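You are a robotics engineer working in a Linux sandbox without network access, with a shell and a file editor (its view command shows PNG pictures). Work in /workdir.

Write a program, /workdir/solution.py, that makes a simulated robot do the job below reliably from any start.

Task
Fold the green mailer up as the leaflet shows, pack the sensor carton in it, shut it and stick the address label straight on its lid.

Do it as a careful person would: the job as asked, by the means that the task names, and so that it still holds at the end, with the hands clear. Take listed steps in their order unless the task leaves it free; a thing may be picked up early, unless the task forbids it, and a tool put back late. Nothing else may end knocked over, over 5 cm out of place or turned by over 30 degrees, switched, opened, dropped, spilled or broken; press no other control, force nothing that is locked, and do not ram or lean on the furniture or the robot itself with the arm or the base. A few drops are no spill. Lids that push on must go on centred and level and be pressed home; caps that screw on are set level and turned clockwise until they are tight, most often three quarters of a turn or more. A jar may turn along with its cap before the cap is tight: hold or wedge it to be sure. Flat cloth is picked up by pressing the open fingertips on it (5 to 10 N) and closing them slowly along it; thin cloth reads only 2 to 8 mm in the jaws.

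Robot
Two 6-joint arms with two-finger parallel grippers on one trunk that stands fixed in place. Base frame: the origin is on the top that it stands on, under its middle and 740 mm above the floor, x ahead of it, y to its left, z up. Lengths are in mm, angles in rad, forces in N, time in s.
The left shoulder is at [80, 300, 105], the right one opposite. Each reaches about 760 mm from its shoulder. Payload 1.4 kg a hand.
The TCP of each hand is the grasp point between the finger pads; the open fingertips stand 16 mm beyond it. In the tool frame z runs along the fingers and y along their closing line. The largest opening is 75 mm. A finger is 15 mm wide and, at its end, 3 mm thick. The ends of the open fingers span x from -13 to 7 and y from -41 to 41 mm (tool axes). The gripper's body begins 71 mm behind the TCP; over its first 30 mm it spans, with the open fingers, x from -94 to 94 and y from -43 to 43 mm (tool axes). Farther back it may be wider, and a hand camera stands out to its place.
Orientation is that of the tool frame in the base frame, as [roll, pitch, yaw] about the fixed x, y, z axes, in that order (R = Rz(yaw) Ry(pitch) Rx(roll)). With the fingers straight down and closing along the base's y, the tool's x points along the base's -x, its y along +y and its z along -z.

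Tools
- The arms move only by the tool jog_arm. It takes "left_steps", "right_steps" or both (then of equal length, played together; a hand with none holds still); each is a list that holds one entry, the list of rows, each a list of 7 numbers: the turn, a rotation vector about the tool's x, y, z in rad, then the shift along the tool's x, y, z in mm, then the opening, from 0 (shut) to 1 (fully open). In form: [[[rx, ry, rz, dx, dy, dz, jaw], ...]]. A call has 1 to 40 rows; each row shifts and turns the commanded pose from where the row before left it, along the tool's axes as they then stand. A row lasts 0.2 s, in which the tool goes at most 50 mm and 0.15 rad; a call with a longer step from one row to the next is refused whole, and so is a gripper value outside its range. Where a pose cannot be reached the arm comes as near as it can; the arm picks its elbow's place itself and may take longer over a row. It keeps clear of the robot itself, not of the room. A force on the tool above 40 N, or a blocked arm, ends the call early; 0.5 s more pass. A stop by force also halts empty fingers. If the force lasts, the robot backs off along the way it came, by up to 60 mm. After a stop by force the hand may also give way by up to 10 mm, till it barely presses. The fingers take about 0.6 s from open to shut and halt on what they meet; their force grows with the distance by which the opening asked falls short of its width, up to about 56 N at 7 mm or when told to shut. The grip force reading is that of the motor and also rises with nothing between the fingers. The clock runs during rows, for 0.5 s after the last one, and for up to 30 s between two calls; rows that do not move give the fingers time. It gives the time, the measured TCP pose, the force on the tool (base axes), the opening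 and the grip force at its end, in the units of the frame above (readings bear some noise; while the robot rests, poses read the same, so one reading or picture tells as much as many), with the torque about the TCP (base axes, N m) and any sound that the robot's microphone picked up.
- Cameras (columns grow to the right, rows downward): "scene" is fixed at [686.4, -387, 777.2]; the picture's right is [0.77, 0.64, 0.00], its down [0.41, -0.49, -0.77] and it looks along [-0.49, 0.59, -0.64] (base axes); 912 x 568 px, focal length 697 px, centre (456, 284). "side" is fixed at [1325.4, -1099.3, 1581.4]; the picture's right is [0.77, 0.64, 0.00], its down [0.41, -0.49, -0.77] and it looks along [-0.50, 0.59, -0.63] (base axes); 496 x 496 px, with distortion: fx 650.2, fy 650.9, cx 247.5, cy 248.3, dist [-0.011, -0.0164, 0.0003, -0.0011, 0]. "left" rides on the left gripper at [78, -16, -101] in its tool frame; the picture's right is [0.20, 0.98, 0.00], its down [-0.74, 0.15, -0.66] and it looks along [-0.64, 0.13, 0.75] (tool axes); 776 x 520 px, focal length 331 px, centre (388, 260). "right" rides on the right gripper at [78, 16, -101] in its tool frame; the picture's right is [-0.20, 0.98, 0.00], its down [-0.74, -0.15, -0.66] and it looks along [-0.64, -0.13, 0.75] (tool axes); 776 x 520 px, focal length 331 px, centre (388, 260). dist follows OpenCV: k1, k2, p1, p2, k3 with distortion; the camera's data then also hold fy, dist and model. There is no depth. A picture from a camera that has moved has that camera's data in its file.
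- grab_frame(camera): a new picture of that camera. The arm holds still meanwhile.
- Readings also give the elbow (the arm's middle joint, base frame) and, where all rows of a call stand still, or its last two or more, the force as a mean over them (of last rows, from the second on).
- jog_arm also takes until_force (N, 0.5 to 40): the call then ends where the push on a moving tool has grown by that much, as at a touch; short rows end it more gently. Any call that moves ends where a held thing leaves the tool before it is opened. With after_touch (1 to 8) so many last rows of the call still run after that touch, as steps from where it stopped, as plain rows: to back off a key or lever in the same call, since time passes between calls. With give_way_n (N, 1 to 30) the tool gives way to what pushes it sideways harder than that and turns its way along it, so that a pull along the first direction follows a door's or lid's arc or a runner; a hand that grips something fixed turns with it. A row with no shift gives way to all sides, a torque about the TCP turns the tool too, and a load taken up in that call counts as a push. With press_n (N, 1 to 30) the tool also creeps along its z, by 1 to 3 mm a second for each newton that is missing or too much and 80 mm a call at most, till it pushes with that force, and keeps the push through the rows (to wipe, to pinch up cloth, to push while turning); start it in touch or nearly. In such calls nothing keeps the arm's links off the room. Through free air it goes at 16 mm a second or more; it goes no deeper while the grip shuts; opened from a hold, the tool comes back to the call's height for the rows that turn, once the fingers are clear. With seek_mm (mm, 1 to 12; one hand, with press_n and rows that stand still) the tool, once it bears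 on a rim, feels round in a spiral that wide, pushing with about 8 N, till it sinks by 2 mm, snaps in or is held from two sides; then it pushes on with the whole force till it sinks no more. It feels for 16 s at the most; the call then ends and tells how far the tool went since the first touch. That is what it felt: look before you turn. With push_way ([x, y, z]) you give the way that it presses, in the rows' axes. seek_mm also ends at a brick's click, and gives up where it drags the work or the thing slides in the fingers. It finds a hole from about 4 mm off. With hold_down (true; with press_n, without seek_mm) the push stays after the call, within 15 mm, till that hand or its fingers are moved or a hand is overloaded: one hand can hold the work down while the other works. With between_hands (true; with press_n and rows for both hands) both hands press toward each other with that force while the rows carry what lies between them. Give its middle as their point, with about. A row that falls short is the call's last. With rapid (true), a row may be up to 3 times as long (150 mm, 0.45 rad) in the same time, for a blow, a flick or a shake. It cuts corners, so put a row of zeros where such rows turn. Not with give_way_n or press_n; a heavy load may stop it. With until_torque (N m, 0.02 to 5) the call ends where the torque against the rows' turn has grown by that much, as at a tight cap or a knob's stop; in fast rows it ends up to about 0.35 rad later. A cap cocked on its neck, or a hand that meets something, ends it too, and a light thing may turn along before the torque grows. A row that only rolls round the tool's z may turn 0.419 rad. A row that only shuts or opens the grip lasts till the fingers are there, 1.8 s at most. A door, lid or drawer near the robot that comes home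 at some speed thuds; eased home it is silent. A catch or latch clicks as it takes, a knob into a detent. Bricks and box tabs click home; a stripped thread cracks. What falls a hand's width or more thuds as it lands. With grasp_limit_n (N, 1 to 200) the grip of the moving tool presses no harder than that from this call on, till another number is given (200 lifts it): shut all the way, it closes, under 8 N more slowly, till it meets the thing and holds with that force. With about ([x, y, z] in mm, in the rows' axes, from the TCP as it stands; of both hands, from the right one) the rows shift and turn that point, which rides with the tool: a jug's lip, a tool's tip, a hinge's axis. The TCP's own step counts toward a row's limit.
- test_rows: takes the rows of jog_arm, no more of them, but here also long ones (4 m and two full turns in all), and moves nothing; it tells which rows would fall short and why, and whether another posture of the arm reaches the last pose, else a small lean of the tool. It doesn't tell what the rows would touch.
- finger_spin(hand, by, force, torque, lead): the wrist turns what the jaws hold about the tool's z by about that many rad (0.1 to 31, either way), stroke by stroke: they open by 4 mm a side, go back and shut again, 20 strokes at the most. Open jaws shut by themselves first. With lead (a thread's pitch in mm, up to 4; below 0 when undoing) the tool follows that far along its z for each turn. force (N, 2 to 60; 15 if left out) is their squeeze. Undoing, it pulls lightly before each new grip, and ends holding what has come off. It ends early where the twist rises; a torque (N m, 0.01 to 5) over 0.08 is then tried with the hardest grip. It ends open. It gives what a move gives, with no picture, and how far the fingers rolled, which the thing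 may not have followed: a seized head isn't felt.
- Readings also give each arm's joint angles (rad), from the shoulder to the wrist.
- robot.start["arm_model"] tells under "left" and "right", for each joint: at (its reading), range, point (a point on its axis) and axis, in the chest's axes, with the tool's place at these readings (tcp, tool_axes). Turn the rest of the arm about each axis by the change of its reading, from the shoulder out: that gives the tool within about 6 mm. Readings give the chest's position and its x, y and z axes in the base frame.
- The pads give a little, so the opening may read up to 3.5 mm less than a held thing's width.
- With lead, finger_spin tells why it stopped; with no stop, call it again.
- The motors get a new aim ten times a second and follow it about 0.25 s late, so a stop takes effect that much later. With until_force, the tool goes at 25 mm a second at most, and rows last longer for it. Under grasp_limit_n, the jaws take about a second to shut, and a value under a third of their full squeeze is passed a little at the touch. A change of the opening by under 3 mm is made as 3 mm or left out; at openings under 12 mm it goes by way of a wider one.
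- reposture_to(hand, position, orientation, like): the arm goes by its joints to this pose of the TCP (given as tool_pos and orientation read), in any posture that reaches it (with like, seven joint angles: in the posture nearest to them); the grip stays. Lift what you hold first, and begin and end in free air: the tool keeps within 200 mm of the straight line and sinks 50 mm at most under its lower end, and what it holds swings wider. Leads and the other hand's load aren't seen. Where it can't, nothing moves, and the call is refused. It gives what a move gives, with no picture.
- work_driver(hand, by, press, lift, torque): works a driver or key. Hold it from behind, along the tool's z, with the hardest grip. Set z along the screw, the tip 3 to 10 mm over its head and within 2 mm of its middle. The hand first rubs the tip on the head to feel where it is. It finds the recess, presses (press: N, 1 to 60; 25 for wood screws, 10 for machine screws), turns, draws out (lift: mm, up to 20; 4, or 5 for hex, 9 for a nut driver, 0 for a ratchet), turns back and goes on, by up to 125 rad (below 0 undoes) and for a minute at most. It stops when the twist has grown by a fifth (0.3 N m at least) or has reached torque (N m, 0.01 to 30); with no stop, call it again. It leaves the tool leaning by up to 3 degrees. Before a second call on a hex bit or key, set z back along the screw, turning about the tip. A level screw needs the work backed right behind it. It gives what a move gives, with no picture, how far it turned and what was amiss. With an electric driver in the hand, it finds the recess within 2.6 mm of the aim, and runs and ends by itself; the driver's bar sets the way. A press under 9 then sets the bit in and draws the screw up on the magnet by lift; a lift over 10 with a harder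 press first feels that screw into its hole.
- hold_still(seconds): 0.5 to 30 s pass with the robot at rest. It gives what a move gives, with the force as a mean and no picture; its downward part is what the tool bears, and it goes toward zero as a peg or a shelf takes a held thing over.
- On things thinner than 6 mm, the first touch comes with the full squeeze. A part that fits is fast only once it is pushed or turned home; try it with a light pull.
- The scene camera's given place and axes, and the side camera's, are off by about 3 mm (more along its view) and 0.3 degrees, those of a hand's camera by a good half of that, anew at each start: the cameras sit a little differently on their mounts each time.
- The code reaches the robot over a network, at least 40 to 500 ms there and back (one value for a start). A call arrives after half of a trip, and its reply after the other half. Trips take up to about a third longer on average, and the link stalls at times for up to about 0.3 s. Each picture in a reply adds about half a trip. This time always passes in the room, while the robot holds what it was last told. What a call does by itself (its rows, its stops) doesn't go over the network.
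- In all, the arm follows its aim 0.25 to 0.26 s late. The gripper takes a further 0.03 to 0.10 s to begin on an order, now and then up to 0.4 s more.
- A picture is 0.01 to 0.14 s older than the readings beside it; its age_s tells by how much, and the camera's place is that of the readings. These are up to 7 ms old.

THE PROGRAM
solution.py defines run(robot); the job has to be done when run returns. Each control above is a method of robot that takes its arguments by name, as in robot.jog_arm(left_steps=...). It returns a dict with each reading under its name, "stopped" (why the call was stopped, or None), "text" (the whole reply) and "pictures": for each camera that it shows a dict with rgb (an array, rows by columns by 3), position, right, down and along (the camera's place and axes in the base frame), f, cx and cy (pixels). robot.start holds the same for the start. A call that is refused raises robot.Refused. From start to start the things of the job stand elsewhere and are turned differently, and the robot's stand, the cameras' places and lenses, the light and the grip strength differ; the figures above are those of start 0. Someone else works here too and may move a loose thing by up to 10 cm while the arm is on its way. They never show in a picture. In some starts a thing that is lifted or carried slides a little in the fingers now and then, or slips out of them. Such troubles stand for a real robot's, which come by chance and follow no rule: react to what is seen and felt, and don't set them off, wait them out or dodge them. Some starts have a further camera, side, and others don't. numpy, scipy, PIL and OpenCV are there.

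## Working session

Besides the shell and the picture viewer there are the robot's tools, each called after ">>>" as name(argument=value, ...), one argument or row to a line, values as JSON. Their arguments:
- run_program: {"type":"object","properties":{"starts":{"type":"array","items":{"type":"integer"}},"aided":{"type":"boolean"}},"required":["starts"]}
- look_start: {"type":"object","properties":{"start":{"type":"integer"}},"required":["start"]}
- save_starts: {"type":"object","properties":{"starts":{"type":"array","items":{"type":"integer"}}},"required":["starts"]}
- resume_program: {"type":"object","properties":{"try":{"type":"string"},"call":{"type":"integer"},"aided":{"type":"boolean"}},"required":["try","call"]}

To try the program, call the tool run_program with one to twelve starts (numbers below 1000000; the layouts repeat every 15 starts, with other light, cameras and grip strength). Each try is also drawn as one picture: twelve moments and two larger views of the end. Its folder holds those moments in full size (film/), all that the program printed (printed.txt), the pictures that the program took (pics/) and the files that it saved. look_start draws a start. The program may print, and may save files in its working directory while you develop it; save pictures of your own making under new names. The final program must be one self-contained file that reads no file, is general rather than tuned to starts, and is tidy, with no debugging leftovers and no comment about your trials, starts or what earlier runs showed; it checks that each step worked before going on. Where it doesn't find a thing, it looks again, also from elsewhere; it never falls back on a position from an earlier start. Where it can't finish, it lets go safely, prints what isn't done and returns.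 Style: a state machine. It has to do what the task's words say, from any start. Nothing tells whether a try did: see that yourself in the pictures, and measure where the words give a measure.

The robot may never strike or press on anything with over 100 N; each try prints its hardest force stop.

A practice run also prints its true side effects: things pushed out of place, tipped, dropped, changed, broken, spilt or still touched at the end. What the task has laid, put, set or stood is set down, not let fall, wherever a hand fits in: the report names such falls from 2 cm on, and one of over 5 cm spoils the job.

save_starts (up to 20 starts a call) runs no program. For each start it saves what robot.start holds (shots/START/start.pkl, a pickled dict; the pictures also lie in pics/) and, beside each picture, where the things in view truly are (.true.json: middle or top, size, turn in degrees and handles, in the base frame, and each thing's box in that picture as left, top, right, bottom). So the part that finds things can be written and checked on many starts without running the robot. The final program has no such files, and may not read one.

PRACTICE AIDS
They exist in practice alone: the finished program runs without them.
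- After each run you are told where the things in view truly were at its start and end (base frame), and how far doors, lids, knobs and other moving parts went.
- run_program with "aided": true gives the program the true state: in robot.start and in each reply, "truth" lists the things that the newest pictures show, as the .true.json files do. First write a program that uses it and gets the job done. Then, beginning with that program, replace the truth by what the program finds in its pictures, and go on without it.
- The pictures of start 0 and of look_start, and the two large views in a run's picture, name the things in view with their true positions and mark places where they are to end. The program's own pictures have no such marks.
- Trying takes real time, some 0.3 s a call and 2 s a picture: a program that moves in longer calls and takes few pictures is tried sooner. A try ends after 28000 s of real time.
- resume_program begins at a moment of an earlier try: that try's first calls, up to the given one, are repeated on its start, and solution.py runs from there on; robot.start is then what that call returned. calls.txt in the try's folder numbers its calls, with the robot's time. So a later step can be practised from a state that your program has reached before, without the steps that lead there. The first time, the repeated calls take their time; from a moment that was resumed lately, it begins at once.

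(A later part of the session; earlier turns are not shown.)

```bash
cd /workdir; cat src/c_motion.py
```

```text
from b_vision import *
from itertools import islice, product


# ---------------------------------------------------------------- moving

class Failed(Exception):
    """A step did not work."""


class Step:
    """A true pose of the tool, its opening, and what it is to exert there (N at `point`, N mm).

    For planning it also tells how the mailer will then stand and which panels may be touched.
    """

    def __init__(self, pose, gap=0.0, force=(0, 0, 0), point=TIP, torque=(0, 0, 0), frames=None, touch=()):
        self.pose, self.gap, self.frames, self.touch = pose, gap, frames, touch
        self.force, self.point, self.torque = force, point, torque

    def wrench(self):
        return np.r_[self.force, cross(self.pose[:3, :3] @ self.point, self.force) + self.torque]


class Obstacles:
    """What one arm has to keep clear of."""

    def __init__(self, cell, hand, frames=None, other=None, skip=()):
        self.cell, self.hand, self.arm = cell, hand, cell.arms[hand]
        frames = cell.tracker.frames() if frames is None else frames
        clouds = [apply(frames[name], panel.cloud) for name, panel in PANELS.items() if name not in skip]
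        clouds += [cloud for name, cloud in cell.things.items() if name not in skip]
        self.cloud = np.vstack(clouds)
        name = opposite(hand)
        q, gap = other or (cell.where(name) if name in cell.holding else (cell.parking[name], 0))
        tool, points, _ = cell.tracker.true_chain(name, q)
        self.capsules = MAST + cell.arms[name].links(points)
        self.other_hand = apply(tool, np.vstack([part.cloud for part in cell.arms[name].hand_parts(gap)]))

    def over_table(self, points):
        return np.maximum(points[..., 2], points[..., 0] - self.cell.table_edge - 5).min()

    def clearances(self, q, gap):
        """Room (mm) of the fingertips to the things, of the rest of the arm to them, and to the robot."""
        tool, points, axes = self.cell.tracker.true_chain(self.hand, q)
        parts, links = self.arm.hand_parts(gap), self.arm.links(points)
        local = apply(inv(tool), self.cloud)
        local = np.vstack([local[np.abs(local + 90 * Z).max(1) < 170], 999 * Z])
        rooms = [min(part.distance(local) - CARD / 2, self.over_table(apply(tool, part.cloud))) for part in parts]
        rooms += [min(capsule_distance(self.cloud, *link), self.over_table(link[1]) - link[2]) for link in links[1:]]
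        corners = apply(tool, np.vstack([part.corners for part in parts[2:]]))
        spine = np.vstack([a + (b - a) * np.linspace(0, 1, 7)[:, None] for a, b, _ in links[2:]])
        local = apply(inv(tool), self.other_hand)
        robot = [part.distance(local) for part in parts]
        robot += [capsule_distance(self.other_hand, *link) for link in links[2:]]
        robot += [capsule_distance(corners, *capsule) for capsule in self.capsules + links[:2]]
        robot += [capsule_distance(spine, *capsule) - 50 for capsule in self.capsules]
        robot.append((points[5] - points[0]) @ cross(axes[1], Z) - 60)
        return min(rooms[:2]), min(rooms[2:]), min(robot)

    def room(self, q, gap):
        tips, rest, robot = self.clearances(q, gap)
        return min(tips, rest, robot - 5)

    def route(self, start, goal, gap, wanted=18.0):
        """Joint waypoints from start to goal that keep clear, by growing a tree from each end."""
        reach = vec(400, 400, 350, 220, 220, 110)
        ends = [(q, min(wanted, self.room(q, gap) - 1)) for q in (start, goal)]

        def length(a, b):
            return np.linalg.norm((a - b) * reach, axis=-1)

        def clear_up_to(a, b):
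            last, count = a, int(length(a, b) / 14) + 1
            for q in a + (b - a) * (np.arange(1, count + 1) / count)[:, None]:
                need = min([wanted] + [least + 0.12 * length(q, end) for end, least in ends])
                if self.room(q, gap) < need:
                    return last, False
                last = q
            return b, True

        def shortened(way):
            result, at = [], 0
            while at < len(way) - 1:
                at = next((i for i in range(len(way) - 1, at + 1, -1) if clear_up_to(way[at], way[i])[1]), at + 1)
                result.append(way[at])
            return result

        def drawn_back(q):
            pose = self.arm.pose(q)
            shifts = [-pose[:3, 2] * 45, 45 * Z, 80 * Z - pose[:3, 2] * 40, -pose[:3, 2] * 110]
            ends = [self.arm.solve(frame(shift) @ pose) for shift in shifts]
            return [[q]] + [[q, end] for end in ends if self.arm.margin(end) > 0.03 and clear_up_to(q, end)[1]]

        if clear_up_to(start, goal)[1]:
            return [goal]
        trees = [drawn_back(start), drawn_back(goal)]
        for first, second in sorted(product(*trees), key=lambda pair: len(pair[0] + pair[1])):
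            if clear_up_to(first[-1], second[-1])[1]:
                return shortened(first + second[::-1])
        random = np.random.default_rng(0)
        low, high = (self.arm.limits + (0.08, -0.08)).T
        for attempt in range(250):
            centre = start + (goal - start) * random.random()
            aim = np.clip(centre + random.standard_normal(6) * (50 + attempt) / reach, low, high)
            ways = []
            for tree in trees if attempt % 2 else trees[::-1]:
                way = tree[length(np.array([way[-1] for way in tree]), aim).argmin()]
                aim, arrived = clear_up_to(way[-1], aim)
                if aim is way[-1]:
                    break
                tree.append(way + [aim])
                ways.append(tree[-1])
            if len(ways) == 2 and arrived:
                first, second = ways if attempt % 2 else ways[::-1]
                return shortened(first + second[-2::-1])
        if wanted > 5:
            return self.route(start, goal, gap, wanted / 2.2)
        raise Failed("found no free way for the %s arm" % self.hand)


def opposite(hand):
    return RIGHT if hand == LEFT else LEFT


PARKING = {hand: frame((290, y, 160), attitude(vec(0.3, 0, -1), vec(-1, y / 400, 0)))
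           for hand, y in ((LEFT, 410), (RIGHT, -410))}


class Cell:
    """The robot, moved by true poses, and what is known of the things around it."""

    def __init__(self, robot):
        self.robot, self.readings = robot, robot.start
        self.arms = {hand: Arm(robot.start, hand) for hand in HANDS}
        self.tracker = Tracker(self.arms)
        self.aim = {hand: read_pose(robot.start, hand) for hand in HANDS}
        self.opening = {hand: self.gap(hand) for hand in HANDS}
        self.things, self.table_edge, self.holding = {}, np.inf, {}
        self.parking = {hand: self.arms[hand].solve(PARKING[hand]) for hand in HANDS}

    def joints(self, hand):
        return read_joints(self.readings, hand)

    def pose(self, hand):
        return self.tracker.true_pose(self.readings, hand)

    def gap(self, hand):
        return self.readings[hand + "_finger_gap"]

    def view(self, camera):
        view = View(camera, self.robot.grab_frame(camera=camera)["pictures"][camera], self.readings)
        self.tracker.locate(view)
        return view

    def where(self, hand):
        return self.joints(hand), self.gap(hand)

    def planned_joints(self, hand, step):
        q = self.arms[hand].solve(step.pose)
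        return None if q is None else q - self.tracker[hand, "zero"]

    def rate(self, hand, steps, floor=0.0):
        """The least room (about mm) that these steps leave, to things, to the robot and to the joints' stops."""
        checked, worst = [], np.inf
        for step in steps:
            q = self.planned_joints(hand, step)
            worst = min(worst, np.degrees(self.arms[hand].margin(q)) - 3)
            if worst < floor:
                return -np.inf
            checked.append((q, step))
        for q, step in checked[::-2] + checked[-2::-2]:
            tips, rest, robot = Obstacles(self, hand, step.frames, skip=step.touch).clearances(q, step.gap)
            worst = min(worst, rest + 2, robot - 5)
            if worst < floor:
                return -np.inf
        return worst

    def ranked(self, steps_of, options, count=1, ample=14.0):
        """The best few of options (bonus, hand, details), by the room that `steps_of(*details)` leave plus bonus."""
        found = []
        for bonus, hand, details in sorted(options, key=lambda option: -option[0]):
            bar = found[-1][0] if len(found) == count else -np.inf
            if ample + bonus > bar:
                score = bonus + min(ample, self.rate(hand, steps_of(*details), max(0.0, bar - bonus)))
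                if score > bar:
                    found = sorted(found + [(score, hand, details)], key=lambda plan: -plan[0])[:count]
        return found

    def choose(self, what, steps_of, options):
        for _, hand, details in self.ranked(steps_of, options):
            return hand, details
        raise Failed("found no room to " + what)

    def aims(self, hand, steps):
        """The poses to command for these steps: soft joints need a lead to exert a force."""
        arm, result = self.arms[hand], []
        for step in steps:
            q = self.tracker.joints_for(hand, step.pose)
            if q is None:
                raise Failed("the %s arm can't reach a pose" % hand)
            lead = arm.jacobian(q)[1].T @ step.wrench() / 1000 / SERVO_STIFFNESS
            result.append((arm.pose(np.clip(q + lead, *(arm.limits + (0.01, -0.01)).T)), step.gap))
        return result

    def play(self, aims, pace, turn=0.14, **options):
        """Run through the aims of one hand or both, by at most `pace` mm a row. False if it was stopped."""
        rows, last = {hand: [] for hand in aims}, {hand: (self.aim[hand], self.opening[hand]) for hand in aims}
        for index in range(max(map(len, aims.values()))):
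            goals = {hand: way[min(index, len(way) - 1)] for hand, way in aims.items()}
            moves = [inv(last[hand][0]) @ goal[0] for hand, goal in goals.items()]
            count = int(max(max(np.linalg.norm(M[:3, 3]) / pace, np.linalg.norm(logv(M[:3, :3])) / turn)
                            for M in moves)) + 1
            for hand, (pose, gap) in goals.items():
                before = last[hand][1] if min(last[hand][1], gap) > 12 else gap
                rows[hand] += [(blend(last[hand][0], pose, t), before * (1 - t) + gap * t)
                               for t in np.arange(1, count + 1) / count]
            last = goals
        for first in range(0, len(rows[hand]), 40):
            call = {}
            for hand in aims:
                call[hand + "_steps"] = [[]]
                for pose, gap in rows[hand][first:first + 40]:
                    move = inv(self.aim[hand]) @ pose
                    row = np.r_[logv(move[:3, :3]), move[:3, 3], np.clip(gap / 75, 0, 1)]
                    call[hand + "_steps"][0].append(row.tolist())
                    self.aim[hand], self.opening[hand] = pose, gap
            self.readings = self.robot.jog_arm(**call, **options)
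            if self.readings["stopped"]:
                for hand in aims:
                    self.aim[hand] = read_pose(self.readings, hand)
                return False
        return True

    def move(self, hand, steps, pace=15, **options):
        return self.play({hand: self.aims(hand, steps)}, pace, **options)

    def trim(self, hand, step, axes=np.eye(3), times=2):
        """Correct the command by what the fingertips still miss of a step, along the given axes."""
        for _ in range(times):
            miss = axes.T @ axes @ (apply(step.pose, TIP) - apply(self.pose(hand), TIP))
            if np.linalg.norm(miss) < 1.2:
                break
            miss *= min(1, 15 / np.linalg.norm(miss))
            self.play({hand: [(frame(miss) @ self.aim[hand], self.opening[hand])]}, 10)

    def bear(self, hand, force):
        """Make the fingertips exert a further force where they are."""
        arm = self.arms[hand]
        q = arm.solve(self.aim[hand])
        lead = arm.jacobian(q)[1].T @ Step(self.aim[hand], force=force).wrench() / 1000 / SERVO_STIFFNESS
        self.play({hand: [(arm.pose(q + lead), self.opening[hand])]}, 10)

    def hold_down(self, hand, force, gap):
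        """Press down until released; the fingers then open to `gap`."""
        self.holding[hand] = self.aim[hand], gap
        self.bear(hand, -force * Z)

    def release(self):
        while self.holding:
            hand, (unloaded, gap) = self.holding.popitem()
            self.play({hand: [(unloaded, self.opening[hand])]}, 10)
            self.draw_off(hand, gap, 45)

    def draw_off(self, hand, gap, distance):
        """Open the fingers where they are and draw them back."""
        self.opening[hand], aim = gap, self.aim[hand]
        self.play({hand: [(aim, gap)] * 3 + [(aim @ frame(-distance * Z), gap)]}, 15)

    def set_gap(self, hand, gap, **options):
        self.opening[hand] = gap
        return self.play({hand: [(self.aim[hand], gap)]}, 1, **options)

    def travel(self, hand, pose, gap=0.0):
        """Go through free air to a pose."""
        arm, start = self.arms[hand], self.joints(hand)
        goal = self.tracker.joints_for(hand, pose)
        if goal is None:
            raise Failed("the %s arm can't reach a pose" % hand)
        obstacles = Obstacles(self, hand, other=self.where(opposite(hand)))
        way = [start] + obstacles.route(start, goal, max(gap, self.gap(hand)))
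        aims = []
        for a, b in zip(way, way[1:]):
            count = int(np.abs((b - a) * (1.2, 1.2, 1, 1, 1, 1)).max() / 0.11) + 1
            aims += [(arm.pose(a + (b - a) * t), gap) for t in np.arange(1, count + 1) / count]
        if not self.play({hand: aims}, 48, 0.148):
            raise Failed("the %s arm met something on its way" % hand)

    def park(self, hand):
        if hand not in self.holding and np.abs(self.joints(hand) - self.parking[hand]).max() > 0.15:
            self.travel(hand, PARKING[hand])

    def wait(self, seconds):
        self.readings = self.robot.hold_still(seconds=max(0.5, seconds))
```

```bash
cd /workdir; cat src/d_fold.py
```

```text
from c_motion import *
from itertools import islice, product
from functools import lru_cache, partial


# ---------------------------------------------------------------- working the card

LID_BACK = 8  # degrees by which the lid is kept leaning back
GRIP = 48    # N
EAR_STAGES = (-25, 0, 35, 70, 105, 145)
LOCKED = {"outer": 90, "top": 80, "inner": 100, "front ear": 90, "back ear": 90}
SPRUNG = {"outer": 51, "top": 50, "inner": 40}
KEEPS = 0.6  # share of a fold that stays after it has been held for some seconds


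@lru_cache(maxsize=500)
def frames_at(x, y, yaw, *angles):
    return panel_frames(frame((x, y, 0), rot(Z, yaw)), dict(zip(CREASES, angles)))


class Folder(Cell):
    """Ways to lift, grip, drag and fold the mailer's panels."""

    def posed(self, folds=(), place=None):
        """The panels' frames with some creases, or the mailer's place, changed."""
        folds = dict(folds)
        return frames_at(*(self.tracker["base"] if place is None else place),
                         *(folds.get(name, self.tracker.angle(name)) for name in CREASES))

    def expect(self, folds=(), sigma=6.0, shift=3.0, place=None):
        """Tell the tracker what a move should have done."""
        for name, angle in dict(folds).items():
            self.tracker.reset(name, angle, sigma)
        if place is not None:
            self.tracker["base"][:] = place
        self.tracker.loosen("base", [shift, shift, shift / 2])

    def look(self, *cameras):
        matches = [self.tracker.update(self.view(camera), 3) for camera in cameras]
        return {name: sum(match[name] for match in matches) for name in PANELS}

    def calibrate(self, hand, count):
        """Look at the mailer from several sides, so that the tracker learns the arm's errors."""
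        random, obstacles = np.random.default_rng(0), Obstacles(self, hand, other=self.where(opposite(hand)))
        eye, gaze = vec(78, -16 if hand == LEFT else 16, -101), vec(-0.64, 0.13 if hand == LEFT else -0.13, 0.75)
        poses, used = [], [self.joints(hand)]
        for _ in range(1500):
            first, tilt, second = random.random(3) * (360, 50, 360)
            R = rot(Z, first) @ rot(Y, 180 + tilt) @ rot(Z, second)
            target = apply(self.tracker.base(), random.uniform((-60, -50, 0), (30, 50, 0)))
            pose = placed(target - R @ gaze * random.uniform(190, 290), R, eye)
            if (R @ gaze)[2] < -0.55 and len(poses) < 40:
                q = self.arms[hand].solve(pose)
                if self.arms[hand].margin(q) > 0.15 and obstacles.room(q, 0) > 35:
                    poses.append((pose, q))
        for index in range(count if poses else 0):
            gaps = [min(np.linalg.norm((q - old) * (1, 1, 1, 1, 1, 0.6)) for old in used) for _, q in poses]
            pose, q = poses[np.argmax(gaps) if index else np.argmin(gaps)]
            used.append(q)
            self.travel(hand, pose)
            self.look(hand)

    def arrive(self, hand, steps):
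        first = next(iter(steps))
        self.travel(hand, first.pose, first.gap)
        self.look(hand)

    def approach(self, what, steps_of, options):
        """Choose a plan for one hand, go to its first step and look from there."""
        hand, details = self.choose(what, steps_of, options)
        self.park(opposite(hand))
        self.arrive(hand, steps_of(*details))
        self.trace(what, hand, details)
        return hand, details

    # While one hand works, the other presses the mailer's base onto the table.

    def press_steps(self, spot, heading, pitch, roll, force=18):
        base = self.tracker.base()
        R, point = base[:3, :3] @ aimed(heading, pitch, roll), apply(base, (*spot, CARD + 3 * cos(pitch)))
        down = placed(point, R, TIP)
        return [Step(frame(20 * Z - R[:, 2] * 25) @ down), Step(frame(4 * Z) @ down),
                *[Step(frame(-2 * Z) @ down, force=-2 * Z)] * 3, Step(down, force=-force * Z)]

    def press(self, hand, meanwhile):
        """Hold the base down, clear of the mailer as it will stand `meanwhile`."""
        side = 1 if hand == LEFT else -1

        def steps_of(*hold):
            above, *_, down = self.press_steps(*hold)
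            return [above] + [Step(down.pose, frames=frames, touch=["base"]) for frames in meanwhile]

        options = [((turn - pitch) / 10 - u / 5, hand, ((u, -side * 40), side * (90 + turn), pitch, roll))
                   for u, turn, pitch, roll in product((5, 25), (-30, 0, 20, 40), (45, 60, 75), (0, 90, -90, 180))]
        _, hold = self.approach("hold the base down", steps_of, options)
        self.move(hand, self.press_steps(*hold)[:-1], 10)
        self.hold_down(hand, 17, 0)
        self.trace("holds", hand)
        self.expect(shift=2)

    def unpress(self, hand):
        pose = self.pose(hand)
        self.move(hand, [Step(pose), Step(frame(20 * Z - pose[:3, 2] * 25) @ pose)], 12)

    def slide(self, shift):
        """Draw the flat blank along the table under a fingertip."""
        def steps_of(*hold):
            steps, pull = self.press_steps((-35, 0), *hold, 7), 4 * unit(shift) - 8 * Z
            return steps + [Step(frame(shift * t) @ steps[-1].pose, force=pull) for t in (0, 0.65, 1.3)]

        options = [(pitch / 10, hand, (heading, pitch, roll))
                   for hand, heading, pitch, roll in product(HANDS, (0, 90, -90), (90, 70, 50), (0, 180))]
        hand, details = self.approach("slide the blank", steps_of, options)
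        self.move(hand, steps_of(*details), 10)
        self.trace("slid", hand)
        self.unpress(hand)
        self.expect(shift=5 + 0.25 * np.linalg.norm(shift), place=self.tracker["base"] + 0.9 * shift)
        self.look("scene", hand)

    # The front wall is first lifted where it juts over the table's edge: one fingertip presses behind
    # its crease, the other takes its cut edge, and the hand swings about the first.

    def pinch_steps(self, across, swing, flip):
        panel, frames = PANELS["front"], self.posed()
        outward, axis = (frames["base"][:3, :3] @ v for v in (panel.outward, panel.axis))
        R = attitude(-Z, flip * axis)
        side = np.sign(R[:, 1] @ outward)
        edge = apply(frames["front"], (HALF_DEPTH + WALL, across, CARD / 2))
        behind = min(22.0, 68 - WALL * cos(self.tracker.angle("front")))
        press = apply(frames["base"], (HALF_DEPTH - behind, across, CARD))
        dip = min(0.0, edge[2] - 13.5)

        def step(height, gap, force, turned):
            inner = TIP - side * (gap / 2 + 1.5) * Y
            pose = placed(press - outward * 1.5 + height * Z, rot(axis, turned) @ R, inner)
            return Step(pose, gap, -force * Z, inner, axis * 3 * (turned - dip), frames, ["front"])

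        return [step(40 + edge[2], 75, 0, dip), step(5, 75, 0, dip), step(-2, 75, 2, dip), step(0, 75, 18, dip)] + [
            step(0, 67 - 12 * t * t, 18 + 4 * t, dip + (swing - dip) * t) for t in np.linspace(0, 1, 8)] + [
            step(45, 75, 0, swing)]

    def overhang(self, across):
        return apply(self.tracker.base(), (HALF_DEPTH + WALL, across, 0))[0] - self.table_edge

    def pinch_up(self, places):
        options = [(swing / 2, hand, (across, swing, flip))
                   for swing, hand, across, flip in product((45, 38, 31, 24), HANDS, places, SIDES)]
        hand, details = self.approach("lift the front wall", self.pinch_steps, options)
        steps = self.pinch_steps(*details)
        for step in steps[4:-1]:
            step.gap = 0
        self.move(hand, steps[:2], 20)
        self.trim(hand, steps[1], np.eye(3)[:2], 1)
        self.move(hand, steps[2:3] * 3 + steps[3:4], 6)
        self.trace("pressed", hand)
        self.move(hand, steps[4:5] * 3, 20, grasp_limit_n=9)
        self.trace("pinched", hand)
        self.move(hand, steps[5:-1], 10, turn=0.06)
        self.trace("swung", hand)
        self.wait(4)
        self.move(hand, [Step(steps[-2].pose, 75)], 20)
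        self.move(hand, steps[-1:], 20)
        rest = self.tracker.angle("front")
        self.expect({"front": max(rest, 0.5 * rest + 0.8 * details[1])}, 10, 6)
        self.look("scene", hand)

    # A raised panel is gripped by its faces; the fingers may come steeper than it stands.

    def grip_step(self, name, grip, frames, gap=0.0, back=0.0, **load):
        spot, lean, flip = grip
        panel = PANELS[name]
        along, closing = panel.axis * sin(lean) - panel.outward * cos(lean), flip * Z
        R = np.array([cross(closing, along), closing, along]).T
        pose = frames[name] @ placed(vec(*spot, CARD / 2) + panel.outward * back, R, TIP)
        return Step(pose, gap, frames=frames, touch=[name], **load)

    def grip_depth(self, name, grip):
        return PANELS[name].length - PANELS[name].outward @ (vec(*grip[0], 0) - PANELS[name].crease)

    def scoop_steps(self, name, grip, steep):
        """From clear of the panel's edge to open fingers that have bent it up toward the angle `steep`."""
        rest, depth = self.tracker.angle(name), self.grip_depth(name, grip)
        edge = vec(*grip[0], 0) + PANELS[name].outward * depth
        final = self.posed({name: steep})
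        for angle, slack, back in [(rest, 14, depth + 12), (rest, 14, 0)] + [
                (rest + (steep - rest) * t, 6 + 4 * t, 0) for t in (0.25, 0.5, 0.75, 1)]:
            frames = self.posed({name: angle})
            gap = max(13.0, depth * np.tan(np.radians(steep - angle)) + CARD / cos(steep - angle) + slack)
            step = self.grip_step(name, grip, final, gap, back)
            shift = apply(frames[name], edge) - apply(final[name], edge)
            step.pose[:3, 3] += shift + final[name][:3, 2] * (gap - CARD - slack) / 2
            step.frames = frames
            yield step

    def scoop(self, hand, name, grip, steep):
        steps = list(self.scoop_steps(name, grip, steep))
        self.move(hand, steps[:2], 12)
        self.trace("around", hand)
        if steep - self.tracker.angle(name) > 5:
            self.move(hand, steps[2:], 5)
        self.set_gap(hand, 0, grasp_limit_n=GRIP)
        self.trace("gripped", hand)
        if not 1 < self.gap(hand) < 6:
            self.move(hand, steps[1::-1], 12)
            self.expect({name: self.tracker.angle(name)}, 10, 12)
            raise Failed("the fingers missed a panel")
        self.expect({name: steep}, 3, 4)

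    def let_go(self, hand, name, grip):
        self.draw_off(hand, 24, (self.grip_depth(name, grip) + 16) / cos(grip[1]))

    def drag_way(self, goal):
        """Places that lead the mailer to the goal, turning it clockwise, clear of the other things."""
        start = self.tracker["base"].copy()
        outline = apply(inv(self.tracker.base()), np.vstack([apply(T, PANELS[name].cloud[::4])
                                                             for name, T in self.posed({"front": 90}).items()]))
        things = cKDTree(np.vstack([*self.things.values(), BALL * 55])[:, :2])
        turn = goal[2] - start[2]
        count = int(max(abs(turn) / 14, np.linalg.norm(goal[:2] - start[:2]) / 30)) + 1
        way = [start]
        for left in range(count, 0, -1):
            plain = way[-1] + (goal - way[-1]) / left
            turned = (outline @ rot(Z, plain[2]).T)[:, :2]

            def cost(place):
                room = things.query(turned + place[:2], distance_upper_bound=60)[0].min()
                return (np.linalg.norm(place - plain) + 4 * max(0, 30 - room)
                        + 4 * max(0, place[0] + turned[:, 0].mean() - self.table_edge + 35))

            way.append(min(plain + cuboid(range(-30, 31, 10), range(-30, 31, 10), [0]), key=cost)
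                       if left > 1 else goal)
        return way

    def front_grips(self, depth):
        return [((HALF_DEPTH + WALL - depth, v), lean, flip)
                for v, lean, flip in product((0, -30, 30, -55, 55), range(-40, 41, 10), SIDES)]

    def drag(self, goal):
        """Grip the front wall and take the mailer toward the goal, as far as one grip allows."""
        way, rest = self.drag_way(goal), self.tracker.angle("front")
        upright = max(rest, 88)
        stages = [self.posed({"front": upright}, place) for place in way]
        settled = max(rest, 0.52 * upright)

        def leaving(grip, end):
            for back in (0, 0, 38):
                step = self.grip_step("front", grip, stages[end], 24 + 0.6 * (upright - settled), back)
                step.pose[:3, 3] -= stages[end]["front"][:3, 2] * (step.gap - 20) / 2
                yield step

        def steps_of(grip, steep, end):
            yield from islice(self.scoop_steps("front", grip, steep), 2)
            yield from leaving(grip, end)
            yield from (self.grip_step("front", grip, frames) for frames in stages[end::-2])

        options = [(3 * end - extra / 8, hand, (grip, rest + extra, end)) for end, extra, hand, grip
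                   in product(range(len(way) - 1, 0, -2), (0, 20, 34, 47), HANDS, self.front_grips(22))
                   if rest + extra <= max(rest, 85)]
        hand, (grip, steep, end) = self.approach("drag the mailer", steps_of, options)
        self.scoop(hand, "front", grip, steep)
        raising = [self.posed({"front": angle}) for angle in np.linspace(steep, upright, 4)[1:]]
        self.move(hand, [self.grip_step("front", grip, frames, force=-Z) for frames in raising + stages[1:end + 1]], 16)
        self.trim(hand, self.grip_step("front", grip, stages[end]), np.eye(3)[:2], 1)
        self.trace("dragged %d of %d" % (end, len(way) - 1), hand)
        self.move(hand, list(leaving(grip, end)))
        self.expect({"front": settled}, 6, 8, way[end])
        self.look("scene", hand)

    def take(self, hand, place):
        """Grip the front wall, bring the mailer to a place and hold it down there."""
        rest, side = self.tracker.angle("front"), 1 if hand == RIGHT else -1
        start = self.tracker["base"].copy()
        stages = [self.posed({"front": 89}, start + (place - start) * t) for t in np.linspace(0, 1, 5)]

        def steps_of(grip):
            return [*islice(self.scoop_steps("front", grip, rest), 2),
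                    *(self.grip_step("front", grip, frames) for frames in stages[::2])]

        options = [(lean + v / 2, hand, (((HALF_DEPTH + WALL - 17, side * v), side * lean, -side),))
                   for lean, v in product((30, 37, 44), (38, 46))]
        self.release()
        _, (grip,) = self.approach("take the mailer", steps_of, options)
        self.scoop(hand, "front", grip, rest)
        self.move(hand, [self.grip_step("front", grip, frames, force=-Z) for frames in stages], 16)
        self.trim(hand, self.grip_step("front", grip, stages[-1]), np.eye(3)[:2], 1)
        self.hold_down(hand, 16, 24)
        self.expect({"front": 89}, 3, 6, place)
        self.trace("holds", hand)
        self.look("scene")

    def carry_to(self, place):
        """Slide the mailer to a place with the hand that holds it, and let go."""
        (hand, (unloaded, gap)), before = self.holding.popitem(), self.tracker.base()
        self.expect(shift=5, place=place)
        self.play({hand: [(unloaded, 0), (self.tracker.base() @ inv(before) @ unloaded, 0)]}, 12)
        self.draw_off(hand, gap, 45)
        self.look("scene", hand)

    def fold_front(self, top):
        rest = self.tracker.angle("front")
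        settled = max(rest, KEEPS * top)

        def sweep(grip, angles):
            return [self.grip_step("front", grip, self.posed({"front": angle}), force=-4 * Z) for angle in angles]

        def steps_of(grip, steep):
            yield from islice(self.scoop_steps("front", grip, steep), 2)
            yield from sweep(grip, (100, top))

        options = [(-extra / 8, hand, (grip, rest + extra))
                   for extra, hand, grip in product((0, 12, 24), HANDS, self.front_grips(28))]
        hand, (grip, steep) = self.approach("fold the front wall", steps_of, options)
        self.scoop(hand, "front", grip, steep)
        self.move(hand, sweep(grip, np.linspace(steep, top, 8)[1:]))
        self.trace("over", hand)
        self.wait(9)
        self.move(hand, sweep(grip, np.linspace(top, settled, 6)[1:]))
        self.expect({"front": settled}, 4, 6)
        self.let_go(hand, "front", grip)
        self.look("scene", hand)

    # The back wall is folded by a wing of the lid: up to plumb while the other hand holds the base,
    # then over it while the hand itself pushes the crease onto the table.

    def back_step(self, wing, grip, back, bend, push=0.0, moment=0.0):
        """`push` (N) is downward, `moment` (N mm) is the one that the back wall's crease resists with."""
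        frames = self.posed({"back": back, "lid": -LID_BACK * min(1, back / 60), wing: bend})
        forward = (moment / WALL + push * cos(back)) / max(sin(back), 0.5)
        step = self.grip_step(wing, grip, frames, force=forward * frames["base"][:3, 0] - push * Z)
        step.point = apply(inv(step.pose), apply(frames["lid"], (-115, wing[1] * 30, 0)))
        step.touch += ["lid"]
        return step

    def wing_grips(self, leans):
        return [(hand, ("wing", s), ((-180, s * 103), lean * s, flip))
                for (hand, s), lean, flip in product(((LEFT, -1), (RIGHT, 1)), leans, SIDES)]

    def raise_back(self, top):
        rest = self.tracker.angle("back")

        def raising(wing, grip, bend, last, count):
            return [self.back_step(wing, grip, rest + (top - rest) * t, bend + (last - bend) * t)
                    for t in np.linspace(0, 1, count)]

        def steps_of(wing, grip, bend, last):
            return [*islice(self.scoop_steps(wing, grip, bend), 2), *raising(wing, grip, bend, last, 4),
                    self.back_step(wing, grip, KEEPS * top, last)]

        options = [(-(bend + last) / 4, hand, (wing, grip, bend, last)) for (hand, wing, grip), bend, last
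                   in product(self.wing_grips((-30, -15, 0, 15, 30)), (15, 25, 35, 45), (0, 15, 30)) if last <= bend]
        hand, (wing, grip, bend, last) = self.approach_held(
            "raise the back wall", steps_of, options, lambda s: [(10, 0), (10, -45 * s), (30, -45 * s)])
        self.scoop(hand, wing, grip, bend)
        self.move(hand, raising(wing, grip, bend, last, 10)[1:])
        self.trace("up", hand)
        self.wait(6)
        self.move(hand, [self.back_step(wing, grip, back, last) for back in np.linspace(top, KEEPS * top, 5)[1:]])
        self.expect({"back": KEEPS * top, "lid": 0, wing: last}, 6, 3)
        self.let_go(hand, wing, grip)
        self.expect({wing: max(0, 0.5 * bend - 8)}, 6, 1)
        self.look("scene", hand)

    def fold_back(self, top, seconds):
        """The other hand holds the mailer until the wall is plumb."""
        rest, (holder,) = self.tracker.angle("back"), self.holding
        hand, plumb = opposite(holder), min(top, 85)

        def steps_of(wing, grip, bend, last):
            return [*islice(self.scoop_steps(wing, grip, bend), 2), self.back_step(wing, grip, plumb, bend),
                    self.back_step(wing, grip, top, last)]

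        options = [(-(bend - last) / 4, hand, (wing, grip, bend + self.tracker.angle(wing), last))
                   for (by, wing, grip), bend, last
                   in product(self.wing_grips((-60, -45, -30, -15, 15, 30, 45, 60)), (0, 12, 24), (0, -12)) if by == hand]
        holding, self.holding = self.holding, {} if top > 100 else self.holding
        try:
            _, (wing, grip, bend, last) = self.choose("fold the back wall", steps_of, options)
        finally:
            self.holding = holding
        self.arrive(hand, steps_of(wing, grip, bend, last))
        self.scoop(hand, wing, grip, bend)

        def swing(start, end, push, moments):
            self.move(hand, [self.back_step(wing, grip, back, np.interp(back, (plumb, 150), (bend, last)),
                                            push, moment) for back, moment in np.linspace((start, moments[0]), (end, moments[1]), 7)[1:]])

        swing(rest, plumb, 0, (80, 180))
        self.trace("plumb", hand)
        if top > 100:
            self.move(hand, [self.back_step(wing, grip, plumb, bend, 12, 180)])
            self.expect({"back": plumb, "lid": -LID_BACK, wing: bend}, 6, 2)
            self.release()
            self.park(holder)
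            self.trace("alone", hand)
            swing(plumb, top, 12, (200, 330))
            self.trace("over", hand)
            self.wait(seconds)
            swing(top, 92, 10, (250, 40))
        self.move(hand, [self.back_step(wing, grip, 92, 0, 0, 80)])
        self.trim(hand, self.back_step(wing, grip, 92, 0))
        self.trace("returned", hand)
        self.expect({"back": 85, "lid": 0, wing: 0}, 6, 6)
        self.let_go(hand, wing, grip)
        self.look("scene", hand)

    # An ear is swept round by the shut fingers.

    def touching(self, name, spot, R, frames):
        """The pose at which the shut fingers just touch the outside of a panel, their tip by `spot`."""
        pose = placed(apply(frames[name], (*spot, 0)), R, TIP)
        fingers = np.vstack([part.cloud for part in self.arms[LEFT].hand_parts(0)[:2]])
        local = apply(inv(frames[name]) @ pose, fingers)
        depth = local[PANELS[name].depth_inside(local[:, :2]) > -2, 2].max()
        return frame(-frames[name][:3, 2] * depth) @ pose

    def ear_steps(self, name, top, aims, height, count=5):
        """`aims` are the fingers' heading (from straight inward to the back), pitch and roll at EAR_STAGES."""
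        panel, rest = PANELS[name], self.tracker.angle(name)
        side, spot = name[1], (np.sign(panel.corners[0, 0]) * (HALF_DEPTH + height), name[1] * 127)
        steps = []
        for angle in [rest - 25, *np.linspace(rest, top, count)]:
            heading, pitch, roll = (np.interp(angle, EAR_STAGES, values) for values in aims)
            R = self.tracker.base()[:3, :3] @ aimed(-side * (90 + heading), pitch, side * roll)
            frames = self.posed({name: angle})
            push = max(0, panel.stiffness * min(angle - rest, 0.42 * angle + 7) / 38)
            steps.append(Step(self.touching(name, spot, R, frames), force=push * frames[name][:3, 2],
                              frames=self.posed({name: max(angle, rest)}), touch=[name]))
        pose = steps[0].pose
        return [Step(frame(-pose[:3, 2] * 35) @ pose)] + steps

    def fold_ear(self, name, top):
        hand, rest = RIGHT if name[1] > 0 else LEFT, self.tracker.angle(name)
        if name[0] == "back ear":
            aims = [(vec(10, 35, 60, 78, 82, 92) + turn, vec(45, 38, 43, 44, 42, 36) + tilt,
                     vec(-60, -85, -120, -145, -158, -180) + roll)
                    for turn, tilt, roll in product((0, -10, -20), (0, -5, 6), (0, -12, 12))]
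        else:
            aims = [np.outer(aim, np.ones(6)) for aim in product((10, -5, -20), (35, 50, 65), (0, 90, -90, 180))]
        options = [(-height / 2, hand, (top, aim, height)) for aim, height in product(aims, (14, 20, 26))]
        hand, details = self.approach("fold an ear", partial(self.ear_steps, name), options)
        steps = self.ear_steps(name, *details, 12)
        self.move(hand, steps, 12)
        self.trace("swept", hand)
        self.trim(hand, steps[-1])
        self.trace("trimmed", hand)
        self.wait(7)
        self.expect({name: max(rest, 0.57 * top)}, 6, 2)
        self.tracker.loosen(name[0][:-4], 7 if name[0] == 'back ear' else 1)
        self.move(hand, self.ear_steps(name, *details)[::-1], 15)
        self.look("scene", hand)

    # A side flap lies flat. Tipping the mailer onto it by the front wall starts its crease.

    def tipped(self, side, angle):
        base = self.tracker.base() @ turn_about(vec(0, side * HALF_WIDTH, 0), X, -side * angle)
        angles = {name: self.tracker.angle(name) for name in CREASES}
        return panel_frames(base, {**angles, "front": 88, ("outer", side): max(angle, angles["outer", side])})

    def tip_over(self, side, top):
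        rest = self.tracker.angle("front")

        def tipping(grip, angles):
            for angle in angles:
                frames = self.tipped(side, angle)
                step = self.grip_step("front", grip, frames, force=-5 * Z * min(1, angle / 15))
                step.point = apply(inv(step.pose), apply(frames["outer", side], (50, side * 135, 0)))
                yield step

        def steps_of(grip):
            return [*islice(self.scoop_steps("front", grip, rest), 2), *tipping(grip, (0, top / 2, top))]

        options = [(side * grip[0][1] / 8, hand, (grip,)) for hand, grip in product(HANDS, self.front_grips(26))]
        hand, (grip,) = self.approach("tip the mailer", steps_of, options)
        self.scoop(hand, "front", grip, rest)
        self.move(hand, list(tipping(grip, np.linspace(0, top, 7))))
        self.trace("tipped", hand)
        self.wait(5)
        self.move(hand, list(tipping(grip, np.linspace(top, 0, 7))))
        self.trace("down", hand)
        self.expect({"front": 85, ("outer", side): 0.5 * top}, 7, 8)
        self.let_go(hand, "front", grip)
        self.look("scene", hand)

    # The side is rolled up by the open hand: the upper fingertip leads the inner wall up, over and down
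    # into the mailer, the lower one comes to bear on the outer wall, and shutting clicks the tabs home.

    def roll_step(self, side, hold, outer, curl, reach, pitch, gap, push):
        """The upper fingertip is on the inner wall, `reach` from its crease, and pushes it with `push` N."""
        along, first, last, flip = hold
        lean = np.interp(outer + curl, (45, 125), (first, last))
        frames = self.posed({("outer", side): outer, ("top", side): curl, ("inner", side): curl, "lid": -LID_BACK})
        fingers = vec(0, -side * cos(pitch), -sin(pitch)) * cos(lean) - X * sin(lean)
        closing = flip * vec(0, -side * sin(pitch), cos(pitch))
        R = self.tracker.base()[:3, :3] @ np.array([cross(closing, fingers), closing, fingers]).T
        upper = TIP + flip * Y * (gap / 2 + np.interp(curl, (20, 60), (3, 0)))
        wall = frames["inner", side]
        pose = placed(apply(wall, (along, side * (153 + reach), -7 * sin(lean))), R, upper)
        touch = [(name, side) for name in ("outer", "top", "inner")]
        return Step(pose, gap, push * wall[:3, 2], upper, frames=frames, touch=touch)

    def roll_steps(self, side, hold, low):
        rest = self.tracker.angle(("outer", side))
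        stages = [(rest, 0, 42, low, 14, 0), (max(rest, 45), 3, 40, low, 20, 1.5), (68, 8, 38, low, 45, 2),
                  (90, 14, 37, low + 4, 66, 3), (90, 30, 36, 48, 66, 4), (90, 45, 36, 58, 56, 4),
                  (90, 60, 34, 70, 42, 3), (90, 72, 33, 82, 30, 1.5), (90, 82, 34, 90, 26, 0)]
        steps = [self.roll_step(side, hold, *stage) for stage in stages]
        under = frame(-9 * Z) @ steps[0].pose
        away = frame(self.tracker.base()[:3, 1] * side * 34) @ under
        return [Step(away, 14), Step(under, 14, touch=steps[0].touch)] + steps

    def roll_side(self, side):
        hand = RIGHT if side > 0 else LEFT
        options = [(-abs(last - first) / 8 - low / 6, hand, ((along, first, last, flip), low))
                   for (along, last), first, flip, low
                   in product(((27, 13), (22, 20), (17, 28)), (-10, 0, 10, 20), SIDES, (25, 35, 45))]
        hand, details = self.approach("roll up a side", partial(self.roll_steps, side), options)
        steps = self.roll_steps(side, *details)
        self.move(hand, steps, 8)
        self.trim(hand, steps[-1])
        self.trace("rolled", hand)
        self.set_gap(hand, 0, grasp_limit_n=200)
        self.trace("shut", hand)
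        clicks, unloaded = self.readings["text"].count("click"), self.aim[hand]
        self.set_gap(hand, 0, grasp_limit_n=16)
        for _ in range(5):
            if clicks < 2 and apply(self.pose(hand), TIP)[2] > 7:
                self.bear(hand, -8 * Z)
                self.trace("down", hand)
                clicks += self.readings["text"].count("click")
        self.play({hand: [(frame((self.pose(hand) - unloaded)[2, 3] * Z) @ unloaded, 0)]}, 8)
        self.draw_off(hand, 24, 75)
        self.expect({(name, side): angle for name, angle in (LOCKED if clicks else SPRUNG).items()}, 3, 3)
        self.look("scene", hand)
        return clicks
```

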